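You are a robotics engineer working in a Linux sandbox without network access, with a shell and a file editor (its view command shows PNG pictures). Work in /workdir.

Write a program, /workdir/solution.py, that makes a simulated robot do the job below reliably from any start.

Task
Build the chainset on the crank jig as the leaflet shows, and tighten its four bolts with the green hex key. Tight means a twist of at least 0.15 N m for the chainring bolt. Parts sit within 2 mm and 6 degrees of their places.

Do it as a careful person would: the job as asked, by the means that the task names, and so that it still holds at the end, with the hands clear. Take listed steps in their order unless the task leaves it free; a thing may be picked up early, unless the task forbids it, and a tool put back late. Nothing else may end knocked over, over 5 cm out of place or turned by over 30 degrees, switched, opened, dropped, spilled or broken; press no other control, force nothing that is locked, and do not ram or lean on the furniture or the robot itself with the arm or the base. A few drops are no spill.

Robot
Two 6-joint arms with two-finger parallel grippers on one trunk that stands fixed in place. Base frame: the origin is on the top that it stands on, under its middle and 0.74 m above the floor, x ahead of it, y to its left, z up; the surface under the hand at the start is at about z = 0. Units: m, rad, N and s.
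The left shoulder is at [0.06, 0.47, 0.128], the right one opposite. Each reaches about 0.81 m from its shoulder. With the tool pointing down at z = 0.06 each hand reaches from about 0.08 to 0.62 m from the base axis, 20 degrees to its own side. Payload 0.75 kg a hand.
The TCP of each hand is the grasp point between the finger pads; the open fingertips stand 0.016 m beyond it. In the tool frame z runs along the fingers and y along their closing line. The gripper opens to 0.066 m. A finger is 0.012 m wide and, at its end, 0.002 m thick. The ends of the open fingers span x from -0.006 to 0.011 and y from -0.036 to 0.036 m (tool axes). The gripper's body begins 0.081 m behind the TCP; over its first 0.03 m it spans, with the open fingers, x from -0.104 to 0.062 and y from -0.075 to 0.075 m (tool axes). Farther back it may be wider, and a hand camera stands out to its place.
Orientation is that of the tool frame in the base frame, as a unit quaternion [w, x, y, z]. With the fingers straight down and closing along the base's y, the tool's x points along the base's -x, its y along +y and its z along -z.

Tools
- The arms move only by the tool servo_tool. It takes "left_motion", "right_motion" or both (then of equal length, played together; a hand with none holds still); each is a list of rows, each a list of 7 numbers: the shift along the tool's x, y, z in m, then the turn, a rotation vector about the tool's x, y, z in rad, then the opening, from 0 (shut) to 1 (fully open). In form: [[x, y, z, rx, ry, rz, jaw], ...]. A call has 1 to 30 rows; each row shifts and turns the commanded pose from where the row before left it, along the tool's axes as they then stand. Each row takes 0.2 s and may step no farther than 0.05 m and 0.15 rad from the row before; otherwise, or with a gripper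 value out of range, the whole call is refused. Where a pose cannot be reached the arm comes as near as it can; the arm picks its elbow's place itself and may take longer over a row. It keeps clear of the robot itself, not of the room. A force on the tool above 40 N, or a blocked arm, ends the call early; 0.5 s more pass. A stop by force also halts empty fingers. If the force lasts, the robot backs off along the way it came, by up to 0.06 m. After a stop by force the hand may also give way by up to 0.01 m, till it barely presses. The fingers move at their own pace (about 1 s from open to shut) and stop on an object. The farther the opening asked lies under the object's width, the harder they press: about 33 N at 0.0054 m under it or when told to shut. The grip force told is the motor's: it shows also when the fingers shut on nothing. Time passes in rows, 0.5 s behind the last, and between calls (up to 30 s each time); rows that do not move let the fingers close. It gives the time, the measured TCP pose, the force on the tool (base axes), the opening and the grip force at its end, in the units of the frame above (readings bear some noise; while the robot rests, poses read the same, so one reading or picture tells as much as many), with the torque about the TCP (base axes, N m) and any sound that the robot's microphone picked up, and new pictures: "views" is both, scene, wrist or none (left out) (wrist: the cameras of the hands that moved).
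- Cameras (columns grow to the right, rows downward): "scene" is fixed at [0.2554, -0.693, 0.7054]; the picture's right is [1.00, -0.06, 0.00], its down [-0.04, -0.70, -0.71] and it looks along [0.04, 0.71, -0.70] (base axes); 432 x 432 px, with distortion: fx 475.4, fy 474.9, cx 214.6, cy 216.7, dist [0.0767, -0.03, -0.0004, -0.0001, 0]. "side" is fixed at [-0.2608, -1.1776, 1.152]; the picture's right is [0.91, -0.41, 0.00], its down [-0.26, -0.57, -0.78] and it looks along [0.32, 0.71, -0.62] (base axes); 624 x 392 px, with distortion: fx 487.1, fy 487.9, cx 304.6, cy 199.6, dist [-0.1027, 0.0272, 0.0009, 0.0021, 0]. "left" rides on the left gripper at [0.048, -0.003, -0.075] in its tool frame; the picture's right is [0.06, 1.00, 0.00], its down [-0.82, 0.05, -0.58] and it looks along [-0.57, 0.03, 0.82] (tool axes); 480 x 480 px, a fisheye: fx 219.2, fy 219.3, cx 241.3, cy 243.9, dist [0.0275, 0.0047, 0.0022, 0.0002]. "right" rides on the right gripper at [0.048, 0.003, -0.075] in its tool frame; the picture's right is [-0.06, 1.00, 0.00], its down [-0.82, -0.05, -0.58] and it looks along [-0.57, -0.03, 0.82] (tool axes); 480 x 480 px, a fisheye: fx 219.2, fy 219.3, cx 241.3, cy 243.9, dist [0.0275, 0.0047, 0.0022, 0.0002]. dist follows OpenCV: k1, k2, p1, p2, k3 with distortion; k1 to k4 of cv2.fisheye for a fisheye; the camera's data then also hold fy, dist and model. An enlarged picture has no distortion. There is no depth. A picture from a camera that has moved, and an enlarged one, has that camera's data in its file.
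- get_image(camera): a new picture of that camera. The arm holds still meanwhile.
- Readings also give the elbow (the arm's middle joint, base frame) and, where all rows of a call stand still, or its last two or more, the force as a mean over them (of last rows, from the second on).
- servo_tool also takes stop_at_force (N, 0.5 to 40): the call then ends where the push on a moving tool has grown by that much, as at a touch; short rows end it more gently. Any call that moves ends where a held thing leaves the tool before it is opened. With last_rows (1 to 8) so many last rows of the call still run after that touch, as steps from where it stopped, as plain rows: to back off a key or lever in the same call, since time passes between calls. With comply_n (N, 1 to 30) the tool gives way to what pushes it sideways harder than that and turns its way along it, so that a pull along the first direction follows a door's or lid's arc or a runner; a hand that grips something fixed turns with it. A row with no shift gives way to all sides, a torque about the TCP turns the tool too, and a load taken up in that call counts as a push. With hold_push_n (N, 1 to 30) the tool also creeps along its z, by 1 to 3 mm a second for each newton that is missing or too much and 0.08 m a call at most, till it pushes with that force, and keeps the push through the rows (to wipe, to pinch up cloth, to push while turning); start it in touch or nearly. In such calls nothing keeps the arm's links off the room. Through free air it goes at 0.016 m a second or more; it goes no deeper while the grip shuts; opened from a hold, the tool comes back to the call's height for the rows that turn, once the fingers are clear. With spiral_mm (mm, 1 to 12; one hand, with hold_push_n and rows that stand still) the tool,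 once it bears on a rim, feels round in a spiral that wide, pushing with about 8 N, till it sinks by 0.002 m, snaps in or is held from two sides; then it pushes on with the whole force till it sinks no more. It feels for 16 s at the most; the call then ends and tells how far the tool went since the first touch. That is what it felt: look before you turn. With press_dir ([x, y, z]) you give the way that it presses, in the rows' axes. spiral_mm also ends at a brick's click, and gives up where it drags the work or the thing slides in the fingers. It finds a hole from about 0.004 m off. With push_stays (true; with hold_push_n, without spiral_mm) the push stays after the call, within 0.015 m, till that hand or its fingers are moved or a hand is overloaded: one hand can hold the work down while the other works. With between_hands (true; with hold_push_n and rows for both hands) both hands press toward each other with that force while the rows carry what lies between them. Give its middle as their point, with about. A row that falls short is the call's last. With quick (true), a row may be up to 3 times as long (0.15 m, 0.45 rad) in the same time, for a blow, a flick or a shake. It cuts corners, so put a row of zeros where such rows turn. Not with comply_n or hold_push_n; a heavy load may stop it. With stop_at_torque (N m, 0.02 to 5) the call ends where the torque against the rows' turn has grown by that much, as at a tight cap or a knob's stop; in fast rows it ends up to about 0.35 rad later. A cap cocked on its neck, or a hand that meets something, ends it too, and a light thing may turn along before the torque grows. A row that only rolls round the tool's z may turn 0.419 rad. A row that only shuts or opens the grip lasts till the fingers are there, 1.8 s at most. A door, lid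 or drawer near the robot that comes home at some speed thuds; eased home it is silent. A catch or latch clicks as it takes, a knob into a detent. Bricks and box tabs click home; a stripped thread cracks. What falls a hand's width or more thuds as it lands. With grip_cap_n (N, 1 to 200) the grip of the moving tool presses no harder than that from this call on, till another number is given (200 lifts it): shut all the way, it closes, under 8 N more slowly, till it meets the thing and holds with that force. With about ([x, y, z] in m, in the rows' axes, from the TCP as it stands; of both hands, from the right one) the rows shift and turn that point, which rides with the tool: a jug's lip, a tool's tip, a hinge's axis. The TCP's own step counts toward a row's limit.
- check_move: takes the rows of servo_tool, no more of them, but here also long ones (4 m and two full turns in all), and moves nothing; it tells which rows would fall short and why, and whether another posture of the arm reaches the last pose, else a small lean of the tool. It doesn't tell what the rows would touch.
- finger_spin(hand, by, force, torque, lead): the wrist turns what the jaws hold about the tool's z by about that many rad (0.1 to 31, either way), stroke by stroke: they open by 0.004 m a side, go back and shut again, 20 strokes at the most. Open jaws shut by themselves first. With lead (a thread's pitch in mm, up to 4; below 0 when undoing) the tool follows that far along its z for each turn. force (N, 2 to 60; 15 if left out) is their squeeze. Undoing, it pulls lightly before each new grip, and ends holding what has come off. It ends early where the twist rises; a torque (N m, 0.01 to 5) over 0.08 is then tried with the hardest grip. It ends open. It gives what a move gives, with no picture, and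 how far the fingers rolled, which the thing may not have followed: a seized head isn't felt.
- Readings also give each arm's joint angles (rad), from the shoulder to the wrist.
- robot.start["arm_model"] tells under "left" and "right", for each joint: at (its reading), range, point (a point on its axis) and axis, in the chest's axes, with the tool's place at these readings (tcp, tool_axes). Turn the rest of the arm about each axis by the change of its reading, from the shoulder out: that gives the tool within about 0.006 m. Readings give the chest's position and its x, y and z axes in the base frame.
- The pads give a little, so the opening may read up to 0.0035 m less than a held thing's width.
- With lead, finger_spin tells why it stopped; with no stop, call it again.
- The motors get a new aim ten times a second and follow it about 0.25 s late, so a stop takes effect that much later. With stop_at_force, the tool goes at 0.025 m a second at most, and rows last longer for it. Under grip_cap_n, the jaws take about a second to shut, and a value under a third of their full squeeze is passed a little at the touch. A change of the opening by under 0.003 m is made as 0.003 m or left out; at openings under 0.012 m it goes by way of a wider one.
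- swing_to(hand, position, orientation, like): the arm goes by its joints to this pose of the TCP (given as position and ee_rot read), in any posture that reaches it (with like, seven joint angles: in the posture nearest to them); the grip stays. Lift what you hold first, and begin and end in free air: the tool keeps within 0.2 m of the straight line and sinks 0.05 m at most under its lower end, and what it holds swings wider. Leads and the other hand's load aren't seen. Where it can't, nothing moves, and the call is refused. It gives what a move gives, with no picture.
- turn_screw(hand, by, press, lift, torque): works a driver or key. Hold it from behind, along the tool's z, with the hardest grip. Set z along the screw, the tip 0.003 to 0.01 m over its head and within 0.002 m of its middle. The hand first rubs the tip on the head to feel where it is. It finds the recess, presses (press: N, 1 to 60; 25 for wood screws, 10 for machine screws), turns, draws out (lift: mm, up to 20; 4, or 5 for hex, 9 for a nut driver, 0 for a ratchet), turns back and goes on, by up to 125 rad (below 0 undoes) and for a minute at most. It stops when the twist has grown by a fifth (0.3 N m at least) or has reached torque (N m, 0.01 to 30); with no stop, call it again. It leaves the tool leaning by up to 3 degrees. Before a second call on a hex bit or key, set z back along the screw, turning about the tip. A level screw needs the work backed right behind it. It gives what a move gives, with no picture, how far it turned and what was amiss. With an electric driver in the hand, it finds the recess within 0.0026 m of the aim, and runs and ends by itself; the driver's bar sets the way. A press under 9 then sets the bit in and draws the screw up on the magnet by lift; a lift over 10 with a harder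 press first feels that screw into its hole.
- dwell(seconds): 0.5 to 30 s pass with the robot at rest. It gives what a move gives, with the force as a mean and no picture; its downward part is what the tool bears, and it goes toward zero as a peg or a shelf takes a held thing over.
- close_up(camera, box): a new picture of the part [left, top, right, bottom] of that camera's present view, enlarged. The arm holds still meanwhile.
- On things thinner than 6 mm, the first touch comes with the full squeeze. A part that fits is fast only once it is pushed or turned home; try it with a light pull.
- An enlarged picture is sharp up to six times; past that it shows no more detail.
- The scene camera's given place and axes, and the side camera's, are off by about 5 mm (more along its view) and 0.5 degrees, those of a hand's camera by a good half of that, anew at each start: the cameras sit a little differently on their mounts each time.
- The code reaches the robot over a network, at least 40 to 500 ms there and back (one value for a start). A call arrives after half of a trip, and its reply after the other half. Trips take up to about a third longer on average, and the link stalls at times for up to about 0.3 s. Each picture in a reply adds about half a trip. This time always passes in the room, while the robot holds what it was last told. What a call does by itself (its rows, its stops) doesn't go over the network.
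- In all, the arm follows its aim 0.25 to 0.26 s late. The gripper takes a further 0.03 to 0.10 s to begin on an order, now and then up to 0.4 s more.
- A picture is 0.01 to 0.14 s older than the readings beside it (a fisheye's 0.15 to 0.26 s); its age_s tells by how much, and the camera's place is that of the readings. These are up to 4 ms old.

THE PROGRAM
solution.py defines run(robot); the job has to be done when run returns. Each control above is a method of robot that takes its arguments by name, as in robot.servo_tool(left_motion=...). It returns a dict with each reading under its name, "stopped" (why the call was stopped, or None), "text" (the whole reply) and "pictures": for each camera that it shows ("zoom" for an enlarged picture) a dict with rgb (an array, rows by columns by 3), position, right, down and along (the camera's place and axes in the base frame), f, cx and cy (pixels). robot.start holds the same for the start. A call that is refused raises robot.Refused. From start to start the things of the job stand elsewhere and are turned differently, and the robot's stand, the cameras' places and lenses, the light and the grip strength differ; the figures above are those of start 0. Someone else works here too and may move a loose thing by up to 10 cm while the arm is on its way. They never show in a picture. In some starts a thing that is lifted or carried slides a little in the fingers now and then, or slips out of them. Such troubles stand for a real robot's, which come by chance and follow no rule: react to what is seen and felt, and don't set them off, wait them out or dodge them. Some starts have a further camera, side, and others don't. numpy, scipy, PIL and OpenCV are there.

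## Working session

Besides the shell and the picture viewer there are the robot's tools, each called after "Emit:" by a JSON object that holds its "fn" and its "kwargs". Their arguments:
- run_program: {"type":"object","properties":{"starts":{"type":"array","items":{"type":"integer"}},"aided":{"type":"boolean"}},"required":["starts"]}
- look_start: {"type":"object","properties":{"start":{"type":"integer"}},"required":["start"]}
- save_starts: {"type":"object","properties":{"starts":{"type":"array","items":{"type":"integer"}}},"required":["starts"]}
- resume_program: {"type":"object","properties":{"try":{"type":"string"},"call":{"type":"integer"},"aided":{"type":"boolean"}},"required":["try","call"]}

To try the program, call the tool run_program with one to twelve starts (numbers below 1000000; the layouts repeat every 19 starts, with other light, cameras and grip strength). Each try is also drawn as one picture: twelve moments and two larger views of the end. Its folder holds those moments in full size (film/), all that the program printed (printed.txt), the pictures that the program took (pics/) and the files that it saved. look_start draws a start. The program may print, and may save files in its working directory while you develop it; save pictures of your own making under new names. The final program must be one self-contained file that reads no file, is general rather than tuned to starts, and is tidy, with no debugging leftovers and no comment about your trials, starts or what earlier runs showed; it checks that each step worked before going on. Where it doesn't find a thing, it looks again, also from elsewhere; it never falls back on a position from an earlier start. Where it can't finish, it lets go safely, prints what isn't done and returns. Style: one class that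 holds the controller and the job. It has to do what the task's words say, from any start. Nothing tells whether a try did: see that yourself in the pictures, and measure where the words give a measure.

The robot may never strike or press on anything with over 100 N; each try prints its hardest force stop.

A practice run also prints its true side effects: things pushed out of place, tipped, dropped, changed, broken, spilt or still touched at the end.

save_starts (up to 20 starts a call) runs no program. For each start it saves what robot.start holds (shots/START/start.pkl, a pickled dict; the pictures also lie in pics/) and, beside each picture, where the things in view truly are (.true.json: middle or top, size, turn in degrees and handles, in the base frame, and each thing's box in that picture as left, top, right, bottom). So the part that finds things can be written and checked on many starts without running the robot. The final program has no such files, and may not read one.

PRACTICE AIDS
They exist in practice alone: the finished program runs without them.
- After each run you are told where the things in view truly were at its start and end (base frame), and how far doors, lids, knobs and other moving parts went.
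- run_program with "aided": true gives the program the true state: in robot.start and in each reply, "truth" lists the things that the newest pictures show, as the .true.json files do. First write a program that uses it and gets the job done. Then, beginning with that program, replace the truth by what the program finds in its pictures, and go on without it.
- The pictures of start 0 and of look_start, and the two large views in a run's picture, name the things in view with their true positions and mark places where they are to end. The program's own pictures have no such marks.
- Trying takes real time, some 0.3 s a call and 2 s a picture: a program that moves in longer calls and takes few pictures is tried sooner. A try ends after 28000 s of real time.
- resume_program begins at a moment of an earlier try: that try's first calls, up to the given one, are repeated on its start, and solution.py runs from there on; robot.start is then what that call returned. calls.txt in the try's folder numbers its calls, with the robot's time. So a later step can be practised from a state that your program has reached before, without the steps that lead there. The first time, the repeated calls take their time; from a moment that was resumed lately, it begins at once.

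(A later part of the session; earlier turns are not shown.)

```bash
cd /workdir && cat src/e_core* src/h_handle*
```

```text
# ---------------------------------------------------------------- the robot's ways

# How far a joint lands from where it is sent.
SCATTER = np.array([1.2, 3.0, 2.5, 2.2, 2.5, 2.2]) * 1e-3
# Likely errors: of the board's place, then for each arm of its foot, its joint readings and its camera's mount.
ARM_ERRORS = np.r_[1.5, 1.5, 2, [0.004] * 3, 0.012, 0.02, 0.025, 0.04, 0.045, 0.045, [3] * 3, [0.006] * 3]
ERRORS = np.r_[9, 9, 3, 0.003, 0.003, 0.014, ARM_ERRORS, ARM_ERRORS]
SLACK = np.diag(np.repeat([0.5, 0.003], 3) ** 2)
GRIP_DOUBT = np.diag([1.2, 0.7, 1.2, 0.025, 0.04, 0.025]) ** 2
CREEP = np.diag([0.3, 0.2, 0.3, 0.004, 0.01, 0.004]) ** 2
SLIP = np.diag([4, 1, 4, 0.04, 0.25, 0.04]) ** 2
SURE = 0.35
SHOULDER_ONLY = np.eye(6)[1]
PARKED = {'left': hand_pose((380, 390, 220), 0), 'right': hand_pose((340, -400, 240), 0)}

# For each kind of part: the points at which it is threaded on, how deep, from what heights it may be let fall home,
# how closely it is aimed (level, height, tilt, yaw), how far from its seat (level, height) it may seem once it is
# there, by what share a picture may err about its distance, and how much of its outline a picture has to show.
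FITS = {'crank': Record(bores=[(0, 0, 0), (CRANK_LENGTH, 0, 0)], entry=13, drops=(0, 3), aim=(0.9, 2, 0.014, 0.008),
                        off=(2, 2.3), fuzz=0.006, sure=SURE),
        **{kind: Record(bores=np.c_[POSTS, np.zeros(4)], entry=POST_TOP - STACK[kind], drops=drops,
                        aim=(0.6, 1.5, 0.02, 0.008), off=(1.7, high), fuzz=0.003, sure=SURE)
           for kind, drops, high in (('guard', (0, 3, 6), 2.3), ('big', (0, 2, 4), 2.3), ('small', (0, 0.7), 1.4))},
        'spacer': Record(bores=[(0, 0, 0)], entry=7, drops=(0, 1, 2.5), aim=(0.6, 1.5, 0.035, 0.1),
                         off=(3, 4.5), fuzz=0.012, sure=SURE),
        'bolt': Record(bores=[(0, 0, 0)], entry=2, drops=(0,), aim=(0.6, 1.5, 0.035, 0.1),
                       off=(2.5, 9), fuzz=0.07, sure=0.26),
        'key': Record(bores=[(0, 0, 0)], entry=35, drops=(0,), aim=(0.6, 1.5, 0.025, 0.1),
                      off=(4, 6), fuzz=0.012, sure=SURE)}
ORDER = [('crank', None), ('guard', None), ('big', None), ('spacer0', 1), ('spacer1', 2), ('spacer2', 0), ('spacer3', 3),
         ('small', None)]
BOLTS = {f'bolt{post}': post for post in (0, 2, 3, 1)}
TIGHT = 0.48


class ChainsetBuilder:
    """Both arms, what is known of the bench (in the board's frame), and the job.

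    A step that goes amiss raises RuntimeError; `persist` then clears the hands and takes it up again.
    """

    def __init__(self, robot):
        self.robot = robot
        self.arms = {}
        for k, side in enumerate(SHOULDER):
            lens, read = view_of(robot.start['pictures'][side]), read_pose(robot.start, side)
            self.arms[side] = Record(side=side, slot=np.arange(18) + 6 + 18 * k, lens=lens, mount=inv(read) @ lens.read,
                                     command=read, jaw=FULL_OPENING, droop=np.zeros(6), lag=np.zeros(6),
                                     trim=np.eye(4), blur=SLACK, held=None, grip=None, doubt=GRIP_DOUBT, watching=False)
        self.note(robot.start)
        self.base = np.eye(4)
        self.errors, self.error_cov = np.zeros(len(ERRORS)), np.diag(ERRORS ** 2)
        self.sightings = []
        self.places = {'board': np.eye(4), **STANDS, 'key': KEY_STAND, **{f'spacer{k}': PEGS[k] for k in range(4)}}
        self.lost, self.seated, self.fumbles = {}, set(), []

    # ------------------------------------------------------------ where the hands truly are

    def note(self, reply):
        for side, arm in self.arms.items():
            arm.joints = read_joints(reply, side)
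            arm.opening = reply[side + '_opening'] * 1000
            arm.push, arm.torque = reply[side + '_contact_force'][2], reply[side + '_moment'][2]
        return reply

    def other(self, arm):
        return self.arms['left' if arm.side == 'right' else 'right']

    def holder(self, name):
        return next((arm for arm in self.arms.values() if arm.held == name), None)

    def foot(self, arm):
        """The arm's frame at its shoulder."""
        return nudge(self.errors[:6]) @ self.base @ frame(SHOULDER[arm.side]) @ nudge(self.errors[arm.slot[:6]])

    def eye(self, arm):
        """The camera's pose in the tool's frame."""
        return arm.mount @ nudge(self.errors[arm.slot[12:]])

    def links(self, arm, joints):
        root = self.foot(arm) @ frame(-SHOULDER[arm.side])
        return [root @ link for link in chain(arm.side, joints + self.errors[arm.slot[6:12]])]

    def tool(self, arm, joints=None):
        return self.links(arm, arm.joints if joints is None else joints)[-1] @ arm.trim

    def joints_for(self, arm, tool):
        """The joint readings at which the tool truly has this pose, or None."""
        joints = backward(arm.side, frame(SHOULDER[arm.side]) @ inv(self.foot(arm)) @ tool @ inv(arm.trim))
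        return None if joints is None else wrap(joints - self.errors[arm.slot[6:12]])

    def foresee(self, arm, joints):
        """The camera's pose at these readings (with None: in the tool's frame), and how the errors move it."""
        camera, slopes = self.eye(arm), np.zeros((6, len(ERRORS)))
        slopes[:, arm.slot[12:]] = np.eye(6)
        if joints is not None:
            *links, tool = self.links(arm, joints)
            camera = tool @ camera
            slopes[:, :6] = adjoint(inv(camera))
            slopes[:, arm.slot[:6]] = adjoint(inv(camera) @ self.foot(arm))
            for column, link, axis in zip(arm.slot[6:12], inv(camera) @ np.array(links), JOINT_AXES):
                slopes[:, column] = np.r_[np.cross(link[:3, 3], link[:3, :3] @ axis), link[:3, :3] @ axis]
        return camera, slopes

    def learn(self, arm, joints, guess, prior, found, slack):
        """Adds what a picture told of the camera's pose, and finds the errors that explain all pictures best."""
        step, noise = evidence(found, prior)
        scale = np.linalg.inv(np.linalg.cholesky(noise + slack))
        alike = [s for s in self.sightings if s.arm is arm and joints is not None and s.joints is not None
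                 and np.abs(s.joints - joints).max() < 0.05]
        self.sightings = [s for s in self.sightings if not any(s is other for other in alike[1:])]
        self.sightings.append(Record(arm=arm, joints=joints, pose=guess @ inv(nudge(step)), scale=scale))
        for _ in range(3 if len(self.sightings) < 20 else 1):
            normal, pull = np.diag(ERRORS ** -2.0), -self.errors / ERRORS ** 2
            for sighting in self.sightings:
                camera, slopes = self.foresee(sighting.arm, sighting.joints)
                miss, rows = sighting.scale @ six_of(inv(camera) @ sighting.pose), sighting.scale @ slopes
                doubt = miss @ np.linalg.solve(np.eye(6) + rows @ self.error_cov @ rows.T, miss)
                normal += rows.T @ rows / (1 + doubt / 25)
                pull += rows.T @ miss / (1 + doubt / 25)
            self.error_cov = np.linalg.inv(normal)
            self.errors = self.errors + self.error_cov @ pull

    # ------------------------------------------------------------ planning

    def strain(self, arm, tool, rise):
        """A cost for how hard a pose, and one above it, is to reach, and for how near the arm comes to the mast."""
        joints = self.joints_for(arm, tool) if tool[2, 2] < 0.3 else None
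        ease = leeway(arm.side, joints)
        if ease > 0.07 and rise:
            ease = min(ease, self.ease(arm, at(z=rise) @ tool) + 0.05)
        if ease > 0.07:
            forearm = np.linspace(SHOULDER[arm.side], apply(inv(self.base) @ tool, -HAND * EZ), 20)
            ease = min(ease, (norm(forearm[:, :2]).min() - 95) / 100)
        return 6 * max(0, 0.4 - ease) + 0.05 * abs(joints[5]) if ease > 0.07 else np.inf

    def picks(self, name, ground):
        """The ways in which either arm can take a part from where it lies, the best first."""
        kind, pose, found = kind_of(name), self.places[name], []
        for (number, (tool, width, cost)), gap in itertools.product(enumerate(pinches(kind, pose)), (5, 2.5)):
            cost += (5 - gap) / 4 + crowding(ground, tool, finger_points(width + 2 * gap))
            cost += sum(apart(tool, fumble, 30) < 6 for fumble in self.fumbles)
            found += [Record(cost=cost + self.strain(arm, tool, 30), arm=arm, name=name, number=number, tool=tool,
                             grip=grip_of(kind, pose, tool), width=width, gap=gap, from_top=False)
                      for arm in self.arms.values() if cost < np.inf]
        return sorted((pick for pick in found if pick.cost < np.inf), key=lambda pick: pick.cost)

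    def placing(self, arm, grip, width, seats, drops, ground, least=np.inf):
        """The best of the seats for a part that is held so, and how far above it the fingers have to let go."""
        best = Record(cost=least, seat=None, drop=0)
        for seat, extra in seats:
            tool = seat @ inv(grip)
            cost = extra + self.strain(arm, tool, 25) if extra < best.cost else np.inf
            if cost < best.cost:
                squeeze, drop = min((crowding(ground, at(z=drop) @ tool, finger_points(width + 4)) + 0.1 * drop, drop)
                                    for drop in drops)
                if cost + squeeze < best.cost:
                    best = Record(cost=cost + squeeze, seat=seat, drop=drop)
        return best

    def plan(self, name, seats, least=np.inf):
        """The best pick for taking a part from where it lies to one of the seats, or None."""
        ground, best = self.ground({name} - {'crank'}), None
        for pick in self.picks(name, ground)[:300]:
            place = self.placing(pick.arm, pick.grip, pick.width, seats, FITS[kind_of(name)].drops, ground, least - pick.cost)
            if place.seat is not None:
                best, least = pick, pick.cost + place.cost
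        return best

    def stopovers(self, name, seats, ground):
        """Free places, each with a cost, from which a part can be taken straight to one of its seats.

        A small part may be set down there on an edge, to tip over the rest of the way.
        """
        kind = kind_of(name)
        if kind in LARGE:
            return [(STANDS[kind] @ at(yaw=k * np.pi / 2), 0) for k in range(4 if kind in RIMS else 1)]
        rest, onward, found = RESTS[kind][0][0], [], []
        for (tool, width, cost), arm in itertools.product(pinches(kind, rest)[:36], self.arms.values()):
            cost += self.placing(arm, grip_of(kind, rest, tool), width, seats, FITS[kind].drops, ground).cost
            onward.append((cost, arm, tool, finger_points(width + 10)))
        onward = sorted(onward, key=lambda way: way[0])[:4]
        for x, y, yaw in itertools.product(range(-140, 141, 40), (5, 30, 55), range(0, 360, 20)):
            spot = at(x, y, BOARD_TOP, yaw * DEG)
            if height_at(ground[10], apply(spot, 1.5 * outline(name, rest))).max() <= BOARD_TOP:
                cost = min(cost + self.strain(arm, spot @ tool, 30) + crowding(ground, spot @ tool, fingers)
                           for cost, arm, tool, fingers in onward)
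                found += [(spot @ frame(7.5 * EX, EY * tilt * DEG) @ at(-7.5) @ rest, cost + tilt / 10) for tilt in (0, 12, 24)]
        return sorted(found, key=lambda seat: seat[1])

    # ------------------------------------------------------------ taking and placing

    def pinch(self, pick):
        """Brings the open fingers round a part from close by, looking at it on the way, and shuts them."""
        arm, name, goal, kind = pick.arm, pick.name, pick.tool, kind_of(pick.name)
        above = min(9, norm((goal - self.foot(arm))[:2, 3]) / 45) if way_out(goal) is EZ else 9
        for back, spread in ((16, (3, 3, 0.5, 0.01, 0.01, 0.06)), (above, (0.7, 0.7, 0.3, 0.01, 0.01, 0.02))):
            self.check_place(arm, name, np.maximum(spread, (kind == 'key') * np.repeat([1.5, 0.02], 3)))
            tools = pinches(kind, self.places[name], pick.from_top)
            goal = tools[pick.number % len(tools)][0]
            if apart(goal, pick.tool, 30) > (14 if kind == 'key' else 8):
                raise RuntimeError(f'{name} has moved')
            arm.jaw = pick.width + 2 * pick.gap
            self.slide(arm, frame(back * way_out(goal)) @ goal)
        if way_out(goal) is EZ:
            self.settle(arm, goal, PADS[:3, 3], (0.9, 3, 0.025, 0.03), above, tries=4)
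            self.sink(arm, at(z=-0.7) @ goal, 1.3, 6, free=True)
        else:
            self.slide(arm, goal, 5)
            self.settle(arm, goal, PADS[:3, 3], (1.2, 1, 0.02, 0.03), tries=4)
        slip = (inv(self.tool(arm) @ PADS) @ goal @ PADS)[:3, 3] * (1, 0, 1)
        self.set_jaw(arm, 0)
        if not pick.width - 4 < arm.opening < pick.width + 2:
            raise RuntimeError(f'the fingers missed {name}')
        arm.held, arm.grip, arm.doubt = name, frame(slip) @ grip_of(kind, self.places.pop(name), goal), GRIP_DOUBT
        self.seated.discard(name)

    def take(self, pick):
        """Fetches a part, lifts it and looks at how it is held."""
        if pick is None:
            raise RuntimeError('no hand can take the part where it lies')
        arm = pick.arm
        self.park(self.other(arm))
        arm.jaw = max(pick.width + 2 * pick.gap, 30)
        self.travel(arm, frame(42 * way_out(pick.tool)) @ pick.tool)
        self.fumbles.append(pick.tool)
        self.pinch(pick)
        self.fumbles.pop()
        self.slide(arm, at(z=50 if pick.name == 'key' else 25) @ self.tool(arm), 6)
        self.check_load(arm, self.tool(arm) @ arm.grip)

    def approach(self, arm, seats, drops, above):
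        """Carries the held part to a height over the seat that its grip suits best; gives that placing."""
        for _ in range(4):
            grip = arm.grip
            place = self.placing(arm, grip, arm.opening + 1, seats, drops, self.ground())
            if place.seat is None:
                break
            goal = at(z=above) @ place.seat @ inv(grip)
            if apart(goal, self.tool(arm), 150) > 60:
                self.park(self.other(arm))
                self.travel(arm, goal)
            else:
                self.slide(arm, goal)
            self.check_load(arm, at(z=above - 14) @ place.seat)
            if apart(grip, arm.grip, 30) < 4:
                return place
            seats = [(place.seat, -1), *seats]
        raise RuntimeError(f'{arm.held} lies badly in the fingers')

    def thread(self, arm, mouth, depth, sway):
        """Aims the load at the pose where it enters, bears down and wiggles; true once it has gone `depth` in."""
        fit, press = FITS[kind_of(arm.held)], 3 if arm.held in RIMS else 4.5
        middle = np.mean(fit.bores, 0)
        self.settle(arm, mouth @ inv(arm.grip), apply(arm.grip, middle), fit.aim, above=3.5, tries=5)
        self.sink(arm, at(z=-press) @ mouth @ inv(arm.grip), 1.5, 2)
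        for radius in (0, 1.0, 2.2):
            if radius or sway > 0.1:
                poses = [at(*polar(radius * np.sin(np.pi * t), 6 * np.pi * t), -press)
                         @ about(apply(mouth, middle), sway * np.sin(2 * np.pi * t)) for t in np.linspace(0, 1, 29)]
                self.steer(arm, [self.within_reach(arm, pose @ mouth @ inv(arm.grip)) for pose in poses], free=False)
            miss = apply(inv(mouth) @ self.check_load(arm, mouth, bent=True), fit.bores) - fit.bores
            if norm(miss[:, :2]).max() > 3.5:
                break
            if np.sort(miss[:, 2])[:2].max() < -depth and norm(miss[:, :2]).max() < min(fit.off[0], 2.5):
                return True
        self.slide(arm, at(z=12) @ self.tool(arm), 5, free=False)
        return False

    def fit_on(self, arm, seats):
        """Threads the held part on to what it sits on, and lets it go there; false if it will not go."""
        name, fit = arm.held, FITS[kind_of(arm.held)]
        for _ in range(5):
            place = self.approach(arm, seats, fit.drops, fit.entry + 14)
            seats, mouth = [(place.seat, -1), *seats], at(z=fit.entry) @ place.seat
            self.slide(arm, at(z=5) @ mouth @ inv(arm.grip), 5)
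            if name in BOLTS and not self.other(arm).watching:
                self.stand_by(self.other(arm), mouth[:3, 3])
            self.check_load(arm, mouth)
            if self.thread(arm, mouth, min(1.6, 0.45 * fit.entry), 0.012):
                self.slide(arm, at(z=place.drop - 0.5) @ place.seat @ inv(arm.grip), 3, free=False)
                self.let_go(arm)
                if not self.check_seat(self.other(arm) if self.other(arm).watching else arm, name, place.seat):
                    self.lose(name, place.seat)
                return True
        return False

    def lay_down(self, arm, seats):
        """Sets the held part down on the board: at one of the seats or, failing that, just as it hangs."""
        name, ground, drops = arm.held, self.ground(), (0, 1, 2.5)
        loose = self.placing(arm, arm.grip, arm.opening + 1, seats, drops, ground).seat is None
        if loose:
            points = np.vstack([outline(name, arm.grip), finger_points(arm.opening + 8)])
            tools = [self.upright(arm, np.array([x, y, 0]), roll, carried=apply(arm.grip, MIDDLES[kind_of(name)]))
                     for x, y, roll in itertools.product(range(-240, 241, 40), (30, 60), (0, 1.5, -1.5))]
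            tools = [at(z=1.5 - headroom(ground[10], apply(tool, points))) @ tool for tool in tools]
            goal = min(tools, key=lambda tool: self.strain(arm, tool, 20) + tool[2, 3] / 3)
            self.park(self.other(arm))
            self.travel(arm, at(z=14) @ goal)
        else:
            place = self.approach(arm, seats, drops, 14)
            goal = at(z=place.drop + 0.3) @ place.seat @ inv(arm.grip)
        self.slide(arm, at(z=4) @ goal, 5)
        self.sink(arm, goal, 1, 2)
        self.let_go(arm)
        if loose:
            self.lose(name, self.places[name])
        else:
            self.check_place(arm, name, (5, 5, 1, 0.02, 0.02, 0.06))

    def let_go(self, arm):
        """Opens the fingers as far as there is room, and takes them away."""
        tool, ground = self.tool(arm), self.ground()
        gap = next((gap for gap in (16, 10) if crowding(ground, tool, finger_points(arm.opening + gap)) < 1.5), 6.5)
        self.places[arm.held], arm.held = tool @ arm.grip, None
        self.set_jaw(arm, arm.opening + gap)
        self.slide(arm, frame(24 * way_out(tool)) @ tool, 6)
        self.set_jaw(arm, 46)

    def advance(self, name, seats):
        """Takes a part one step nearer to its seat, from wherever it is; true once it is seen to sit there."""
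        holder, fit, seat = self.holder(name), FITS[kind_of(name)], seats[0][0]
        if holder:
            suits = self.placing(holder, holder.grip, holder.opening + 1, seats, fit.drops, self.ground()).seat is not None
            if not (suits and self.fit_on(holder, seats)):
                self.lay_down(holder, self.stopovers(name, seats, self.ground()))
        elif name not in self.places:
            middle = apply(seat, MIDDLES[kind_of(name)])
            if norm(self.lost.get(name, RACK) - middle) < fit.entry + 25:
                self.check_seat(self.hover(middle, 230), name, seat)
            if name not in self.places and not self.search([name]):
                raise RuntimeError(f'{name} cannot be found')
        elif name in BOLTS and norm(apply(inv(seat) @ self.places[name], [(0, 0, 0), (0, 0, 18)])[:, :2]).max() < 4:
            self.places[name] = self.places[name] if name in self.seated else seat
            self.seated.add(name)
        elif name not in self.seated:
            ground = self.ground([name])
            self.take(self.plan(name, seats, 4 if name in BOLTS else 7)
                      or self.plan(name, [*seats, *self.stopovers(name, seats, ground)])
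                      or next(iter(self.picks(name, ground)), None))
        return name in self.seated

    def recover(self):
        """After a mishap: notes what the hands have lost, and takes them clear of the work."""
        for arm in sorted(self.arms.values(), key=lambda arm: bool(arm.held)):
            self.play(arm, [], 2)
            self.places.pop(arm.held, None)
            if arm.held and arm.opening < 4:
                self.lose(arm.held, self.tool(arm) @ arm.grip)
                arm.held = None
            if not arm.held and arm.jaw < 12:
                self.set_jaw(arm, max(arm.opening + 7, 13))
            if apart(self.tool(arm), self.base @ PARKED[arm.side], 150) > 60:
                self.slide(arm, frame(24 * (EZ if arm.held else way_out(self.tool(arm)))) @ self.tool(arm), 6, free=False)

    def persist(self, step, *args):
        """Repeats a step till it tells that its work is done, recovering from mishaps in between."""
        mishaps, cleared = [], 0
        for _ in range(30):
            try:
                if len(mishaps) > cleared:
                    self.recover()
                    cleared = len(mishaps)
                if step(*args):
                    return
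            except RuntimeError as mishap:
                mishaps.append(str(mishap))
                if len(mishaps) > 9 or mishaps[-4:] == [str(mishap)] * 4:
                    raise
        raise RuntimeError('it took too many tries')
```

```bash
cd /workdir && cat src/f_look* src/j_job*
```

```text
    # ------------------------------------------------------------ looking

    def bench(self, without=()):
        return [piece(name, pose) for name, pose in self.places.items() if name not in without]

    def fixtures(self):
        """The robot's own parts that stand on the table."""
        return [piece('mast', at(*self.base[:2, 3]))] + [piece('foot', at(*self.foot(arm)[:2, 3]))
                                                         for arm in self.arms.values()]

    def hands(self):
        """Both hands and their loads."""
        return [p for arm in self.arms.values()
                for p in shifted([finger_shade(arm.opening)] + ([piece(arm.held, arm.grip)] if arm.held else []),
                                 self.tool(arm))]

    def screens(self, name=None):
        """All that can hide the named part."""
        return [p for p in self.hands() + self.bench() if p.name != name]

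    def camera(self, arm):
        return self.tool(arm) @ self.eye(arm)

    def blur_at(self, arm, pose):
        """The doubt about the camera's pose, as a covariance in another frame."""
        carry = adjoint(inv(pose) @ self.camera(arm))
        return carry @ arm.blur @ carry.T

    def sees(self, arm, tool, points, margin):
        """Which points the hand's camera has in view, past its fingers, when the tool has this pose."""
        points = apply(inv(tool @ self.eye(arm)), points)
        hidden = hidden_by(shifted([finger_shade(arm.opening)], inv(self.eye(arm))), points)
        return (norm(project(arm.lens, points) - arm.lens.centre) < arm.lens.size[0] / 2 - margin) & ~hidden

    def photo(self, arm, points, pad):
        """A close-up, by the hand's camera, of those of the points that the fingers leave in sight."""
        points = np.atleast_2d(points)
        shown = self.sees(arm, self.tool(arm), points, 30)
        points = apply(inv(self.camera(arm)), points[shown] if shown.any() else points)
        pixels = project(arm.lens, points)
        half = int(np.clip(np.ptp(pixels, axis=0).max() / 2 + arm.lens.f[0] * np.arctan(pad / norm(points).min()), 38, 140))
        middle = (pixels.min(0) + pixels.max(0) - arm.lens.size) / 2
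        column, row = (arm.lens.size / 2 + unit(middle) * min(norm(middle), 232 - half)).astype(int).tolist()
        reply = self.robot.close_up(camera=arm.side, box=[column - half, row - half, column + half, row + half])
        return view_of(reply['pictures']['zoom'])

    def take_bearings(self, arm, view, unsure=(), bent=False):
        """Tells from the known things in a picture where the camera is; an arm `bent` by a touch teaches nothing."""
        camera = self.camera(arm)
        slopes = self.foresee(arm, arm.joints)[1]
        arm.blur = 2 * (slopes @ self.error_cov @ slopes.T + SLACK * (5 if bent else 1))
        screens = self.hands() + [p for p in self.bench() if p.name in unsure]
        found = match(view, shifted(self.bench(unsure), inv(camera)), shifted(screens, inv(camera)), np.eye(4), arm.blur)
        if found.score < 0.3 or found.count < 40:
            return
        if not bent:
            self.learn(arm, arm.joints, camera, arm.blur, found, SLACK)
        arm.trim = inv(self.links(arm, arm.joints)[-1]) @ camera @ inv(found.motion) @ inv(self.eye(arm))
        arm.blur = np.linalg.inv(np.linalg.inv(4 * found.cov) + np.linalg.inv(arm.blur))

    def study_fingers(self, arm):
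        """Tells from the fingers' outline how the camera sits on the hand."""
        view = self.photo(arm, apply(self.tool(arm), (0, 0, 0)), arm.opening + 12)
        mount = arm.slot[12:]
        prior = 2 * self.error_cov[np.ix_(mount, mount)] + SLACK
        found = match(view, shifted([finger_outline(arm.opening)], inv(self.eye(arm))), [], np.eye(4), prior)
        if found.score > 0.6:
            self.learn(arm, None, self.eye(arm), prior, found, 0.02 * SLACK)
            arm.trim = np.eye(4)
        return found.score > 0.6

    def find_board(self, pictures):
        """Tells from the fixed cameras' pictures where the robot stands from the board."""
        kit, trials = self.bench(), []
        for view in [view_of(picture) for name, picture in pictures.items() if name not in self.arms]:
            yaws = [at(yaw=yaw * DEG) for yaw in range(0, 360, 2)]
            for score, pose in sweep(view, view.read, kit, [], level_grid((350, 0, 18), 560, 4), yaws, 1):
                seen = inv(view.read) @ pose
                found = match(view, shifted(kit, seen), [], seen, np.diag([8, 8, 6, 0.01, 0.01, 0.025]) ** 2)
                trials.append((score + found.score, pose @ nudge(found.step)))
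        score, pose = max(trials, key=lambda trial: trial[0], default=(0, np.eye(4)))
        self.base = inv(at(*pose[:2, 3], 0, bearing(pose[:, 0])))
        return score > 0.42

    def measure(self, arm, view, name, guess, spread):
        """The pose of a part near a guess, and how well the picture bears it out."""
        back, pivot = inv(self.camera(arm)), frame(apply(guess, MIDDLES[kind_of(name)]))
        prior = np.diag(np.square(spread)) + self.blur_at(arm, pivot)
        found = match(view, [piece(name, back @ guess)], shifted(self.screens(name), back), back @ pivot, prior)
        return inv(back) @ found.motion @ back @ guess, found.score

    def identify(self, arm, view, name, point, span):
        """As `measure`, for a part that rests in any way within `span` of a point."""
        kind, camera, heights = kind_of(name), self.camera(arm), self.ground([name])[0]
        levels, cell, spread = (2, 20, 42, 62), 2.2, (3, 3, 8, 0.08, 0.08, 0.05)
        if kind in ROUND:
            levels, areas = np.unique(height_at(heights, level_grid(point, 16, 1)), return_counts=True)
            levels, cell, spread = levels[(areas > 60) & (levels < 80)], 0.4, (0.4, 0.4, 0.2, 0.02, 0.02, 0.06)
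        trials = []
        for level in levels:
            ray = camera[:3, 3] - point
            grid = level_grid(point + ray * (level + 5 - point[2]) / ray[2], span + 30 * cell, cell)
            poses = [at(z=level, yaw=yaw * DEG) @ rest for rest, yaws in RESTS[kind] for yaw in yaws]
            for score, pose in sweep(view, camera, [piece(name, np.eye(4))], self.screens(name), grid, poses, 2):
                under = height_at(heights, circle(4.5, apply(pose, MIDDLES[kind])[:2]))
                if kind not in ROUND or np.mean(under == level) > 0.25:
                    trials.append((score, pose))
        found = [(None, 0.0)]
        for score, pose in sorted(trials, key=lambda trial: -trial[0])[:1 if kind in ROUND else 3]:
            pose, fit = self.measure(arm, view, name, pose, spread)
            found.append((pose, (score + fit) / 2 if kind == 'bolt' else fit))
        return max(found, key=lambda trial: trial[1])

    def at_hand(self, points):
        """Which points lie on the part of the bench from which things can be taken."""
        feet = np.min([norm(points[..., :2] - self.foot(arm)[:2, 3]) for arm in self.arms.values()], 0)
        ahead = apply(inv(self.base), points)[..., 0]
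        return (points[..., 2] < 76) & (points[..., 1] < LEAFLET_FOOT) & (ahead > 30) & (feet > 112)

    def in_sight(self, arm, view, points):
        """Which points of the bench a picture shows."""
        back = inv(self.camera(arm))
        shown = in_picture(view, apply(back, points)) & self.at_hand(points)
        shown[shown] = self.sees(arm, self.tool(arm), points[shown], 35)
        shown[shown] = ~hidden_by(shifted(self.screens() + self.fixtures(), back), apply(back, points[shown]), 1.5)
        return shown

    def suspects(self, arm, view, name, spot, heights):
        """Points round a spot at which a wide picture, and close-ups of its specks, seem to show such a part."""
        trials = []
        if kind_of(name) in ROUND:
            grid, eye = draped(heights, level_grid(spot, 260, 1.5)), self.camera(arm)
            for row, col in specks(view, apply(inv(eye), grid), grid[..., 2], self.in_sight(arm, view, grid))[:6]:
                ray = eye[:3, 3] - grid[row, col]
                point = grid[row, col] + 5 * ray / ray[2]
                trials.append(self.identify(arm, self.photo(arm, point, 24), name, point, 10))
        else:
            trials.append(self.identify(arm, view, name, spot, 150))
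        return [apply(pose, MIDDLES[kind_of(name)]) for pose, score in sorted(trials, key=lambda trial: -trial[1])
                if score > SURE]

    def search(self, names):
        """Looks from one place after another, the likeliest first, for these parts of one kind; true if it finds all."""
        missing, heights = list(names), terrain(self.bench())[0]
        centre, spread = (self.lost[names[0]], 50) if names[0] in self.lost else (RACK, 220)
        cells = draped(self.ground()[0], level_grid((0, 0, 0), 520, 8))
        unseen = self.at_hand(cells) * (1 + (norm(cells - centre) / spread) ** 2 / 4) ** -2
        for roll in (0, 1, -1) * 4:
            likely = cv2.GaussianBlur(unseen, (0, 0), 8, borderType=cv2.BORDER_CONSTANT)
            spot = cells[np.unravel_index(likely.argmax(), likely.shape)]
            arm = self.hover(spot, 280, roll)
            view = self.photo(arm, spot, 220)
            self.take_bearings(arm, view)
            unseen *= np.where(self.in_sight(arm, view, cells), 0.15, 1 - 0.5 * (norm(cells - spot) < 90))
            for point in self.suspects(arm, view, missing[0], spot, heights):
                small = kind_of(missing[0]) in ROUND
                arm = self.hover(point, 190 if small else 240, roll)
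                view = self.photo(arm, point, 40 if small else 130)
                self.take_bearings(arm, view)
                pose, score = self.identify(arm, view, missing[0], point, 12 if small else 50)
                if score > SURE + 0.06:
                    self.places[missing.pop(0)] = pose
                if not missing:
                    return True
        return False

    def lose(self, name, pose):
        """Notes that a part is no longer where it was thought to be."""
        self.places.pop(name, None)
        self.seated.discard(name)
        self.lost[name] = apply(pose, MIDDLES[kind_of(name)])

    def look_at(self, arm, name, pose):
        view = self.photo(arm, outline(name, pose), 28)
        self.take_bearings(arm, view, [name])
        return view

    def check_place(self, arm, name, spread):
        """Looks at a part where it should lie, and notes where it does."""
        guess, kind = self.places[name], kind_of(name)
        view = self.look_at(arm, name, guess)
        if kind == 'bolt' and name not in self.seated:
            pose, score = self.identify(arm, view, name, apply(guess, MIDDLES[kind]), 2.5 * spread[0])
        else:
            pose, score = self.measure(arm, view, name, guess, spread)
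        if score < FITS[kind].sure:
            self.lose(name, guess)
            raise RuntimeError(f'{name} is no longer where it was')
        self.places[name] = pose

    def check_seat(self, arm, name, seat):
        """Looks whether a part sits in its seat; if not, it counts as lost, or as lying where it is seen."""
        fit, self.places[name] = FITS[kind_of(name)], seat
        pose, score = self.measure(arm, self.look_at(arm, name, seat), name, seat, (0.6, 0.6, 2, 0.02, 0.02, 0.015))
        miss = np.abs(apply(inv(seat) @ pose, fit.bores) - fit.bores)
        if score < fit.sure:
            del self.places[name]
        elif norm(miss[:, :2]).max() < fit.off[0] and miss[:, 2].max() < fit.off[1]:
            self.seated.add(name)
        else:
            self.places[name] = pose
        return name in self.seated

    def measure_grip(self, arm, viewer, view):
        """Corrects how the held part is thought to lie in the fingers by a picture of either hand's camera."""
        fit, back, pads = FITS[kind_of(arm.held)], inv(self.camera(viewer)), self.tool(arm) @ PADS
        screens = shifted(self.bench() + shifted([finger_shade(arm.opening + 2.5)], self.tool(arm)), back)
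        ray, doubt, trials = inv(back @ pads)[:3, 3], arm.doubt + CREEP, []
        fuzz = block_diag(np.outer(ray, ray), 6 * (np.eye(3) - np.outer(unit(ray), unit(ray)))) * fit.fuzz ** 2
        own_blur, other_blur = (self.blur_at(either, pads) * (viewer is not arm) for either in (arm, viewer))
        for swing, widen in [(0, 0)] + [(swing, 0.6) for swing in (0, 0.35, -0.35, 0.7, -0.7, 1.1, -1.1)]:
            if swing and (viewer is not arm or max(trial[0] for trial in trials) > fit.sure + 0.03):
                break
            prior = doubt + own_blur + other_blur + 0.5 * GRIP_DOUBT + widen * SLIP + 0.05 * fuzz
            guess = back @ pads @ frame(turn=EY * swing) @ inv(PADS) @ arm.grip
            found = match(view, [piece(arm.held, guess)], screens, back @ pads, prior)
            trials.append((found.score - 0.05 * widen - 0.03 * abs(swing), swing, *evidence(found, prior)))
        score, swing, step, noise = max(trials, key=lambda trial: trial[0])
        if score > fit.sure - 0.04:
            step, noise = six_of(nudge(step) @ frame(turn=EY * swing)), noise + fuzz + own_blur + other_blur
            doubt = doubt + SLIP * np.clip(step @ np.linalg.solve(doubt + noise, step) / 14 - 1, 0, 4)
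            pull = np.linalg.solve(doubt + noise, step)
            arm.grip = PADS @ nudge(doubt @ pull) @ inv(PADS) @ arm.grip
            arm.trim = arm.trim @ PADS @ nudge(own_blur @ pull) @ inv(PADS)
            arm.doubt = doubt - doubt @ np.linalg.solve(doubt + noise, doubt)
        elif viewer is arm and kind_of(arm.held) not in ROUND:
            raise RuntimeError(f'{arm.held} is not to be seen in the fingers')

    def check_load(self, arm, below, bent=False):
        """Looks at the held part and the pose below that it is to have; gives the pose that it has."""
        if arm.opening < 4:
            raise RuntimeError(f'{arm.held} has left the fingers')
        trim, watcher = arm.trim, self.other(arm)
        if arm.held == 'key' and arm.grip[2, 2] < -0.7:
            view = self.photo(arm, below[:3, 3], 60)
        else:
            view = self.photo(arm, np.vstack([outline(arm.held, p) for p in (self.tool(arm) @ arm.grip, below)]), 16)
            self.measure_grip(arm, arm, view)
        self.take_bearings(arm, view, bent=bent)
        if watcher.watching:
            view = self.photo(watcher, apply(self.tool(arm) @ arm.grip, [(0, 0, -12), (0, 0, 14)]), 24)
            self.take_bearings(watcher, view)
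            self.measure_grip(arm, watcher, view)
        pose = self.tool(arm) @ arm.grip
        if bent:
            arm.trim = trim
        return pose

    # ------------------------------------------------------------ the job

    def swing_aside(self):
        for side, arm in self.arms.items():
            turn = np.roll(Rotation.from_matrix(PARKED[side][:3, :3]).as_quat(), 1)
            self.note(self.robot.swing_to(hand=side, position=(PARKED[side][:3, 3] / 1000).tolist(), orientation=turn.tolist()))
            arm.command = PARKED[side]

    def get_ready(self):
        """Finds the board, and learns how each arm's readings err."""
        pictures = self.robot.start['pictures']
        if not self.find_board(pictures):
            self.swing_aside()
            pictures = {name: self.robot.get_image(camera=name)['pictures'][name] for name in pictures}
            if not self.find_board(pictures):
                raise RuntimeError('the board is not to be seen')
        for side, arm in self.arms.items():
            self.take_bearings(arm, view_of(pictures[side]))
        self.swing_aside()
        for side, spots in (('left', ((-200, 0), (-60, 40), (-60, -70))), ('right', ((120, 0), (200, 40), (250, -60)))):
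            arm = self.arms[side]
            self.park(self.other(arm))
            arm.jaw, studied = 40, 0
            for spot, roll, lean in zip(spots, (1.4, 0, -1.4), (0.1, 0.4, 0.2)):
                outward = np.r_[unit(spot - self.foot(arm)[:2, 3]), 0]
                poses = [self.upright(arm, np.r_[spot, 150] - back * outward, roll, lean) for back in (0, 40, -40, 80, 120, 160, 200)]
                self.travel(arm, max(poses, key=lambda pose: min(self.ease(arm, pose), 0.1)))
                self.take_bearings(arm, self.photo(arm, self.camera(arm)[:3, 3] * (1, 1, 0), 150))
                studied += studied < 2 and self.study_fingers(arm)

    def find_bolts(self):
        """Looks for the bolts; one that is hidden as yet is looked for again when its turn comes."""
        self.search([name for name in BOLTS if name not in self.places])
        return True

    def check_work(self):
        """Looks from above whether the chainset still sits down on its jig; if not, presses on the crank."""
        self.seated.discard('crank')
        arm = self.hover(apply(JIG_HUB, MIDDLES['crank']), 230)
        if self.check_seat(arm, 'crank', JIG_HUB):
            return True
        touch = self.upright(arm, apply(JIG_HUB, (110, 0, 12)), 0, carried=(TIP_MIDDLE, 0, TIP_Z))
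        self.set_jaw(arm, 4)
        self.travel(arm, at(z=25) @ touch)
        for rise in (-8, 25):
            self.slide(arm, at(z=rise) @ touch, 4, free=False)
        raise RuntimeError('the crank is not seen to sit down on its jig')

    def steps(self):
        """The job in its order: what a step does, its method, and the method's arguments."""
        return [('finding the bolts', self.find_bolts),
                *[(f'laying {name} clear of the jig', self.clear_away, name) for name in BOLTS],
                *[(f'fitting {name}', self.advance, name, seats_of(kind_of(name), post)) for name, post in ORDER],
                *[(f'starting {name}', self.start_bolt, name) for name in BOLTS],
                *[(f'tightening {name}', self.tighten, name) for name in BOLTS],
                ('putting the key back', self.put_key_back),
                ('checking the chainset', self.check_work)]

    def stand_clear(self):
        """Sets down whatever is still held, and takes both hands away."""
        for arm in sorted(self.arms.values(), key=lambda arm: bool(arm.held)):
            if arm.held:
                self.lay_down(arm, [])
            self.park(arm)
        return True

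    def build(self):
        to_do = self.steps()
        try:
            self.get_ready()
            try:
                while to_do:
                    self.persist(*to_do[0][1:])
                    to_do.pop(0)
            finally:
                self.persist(self.stand_clear)
            print('The chainset is built and its four bolts are tight.')
        except (RuntimeError, self.robot.Refused) as trouble:
            print(f'Gave up, as {trouble}. Not done:', ', '.join(step[0] for step in to_do) or 'parking the hands')
```

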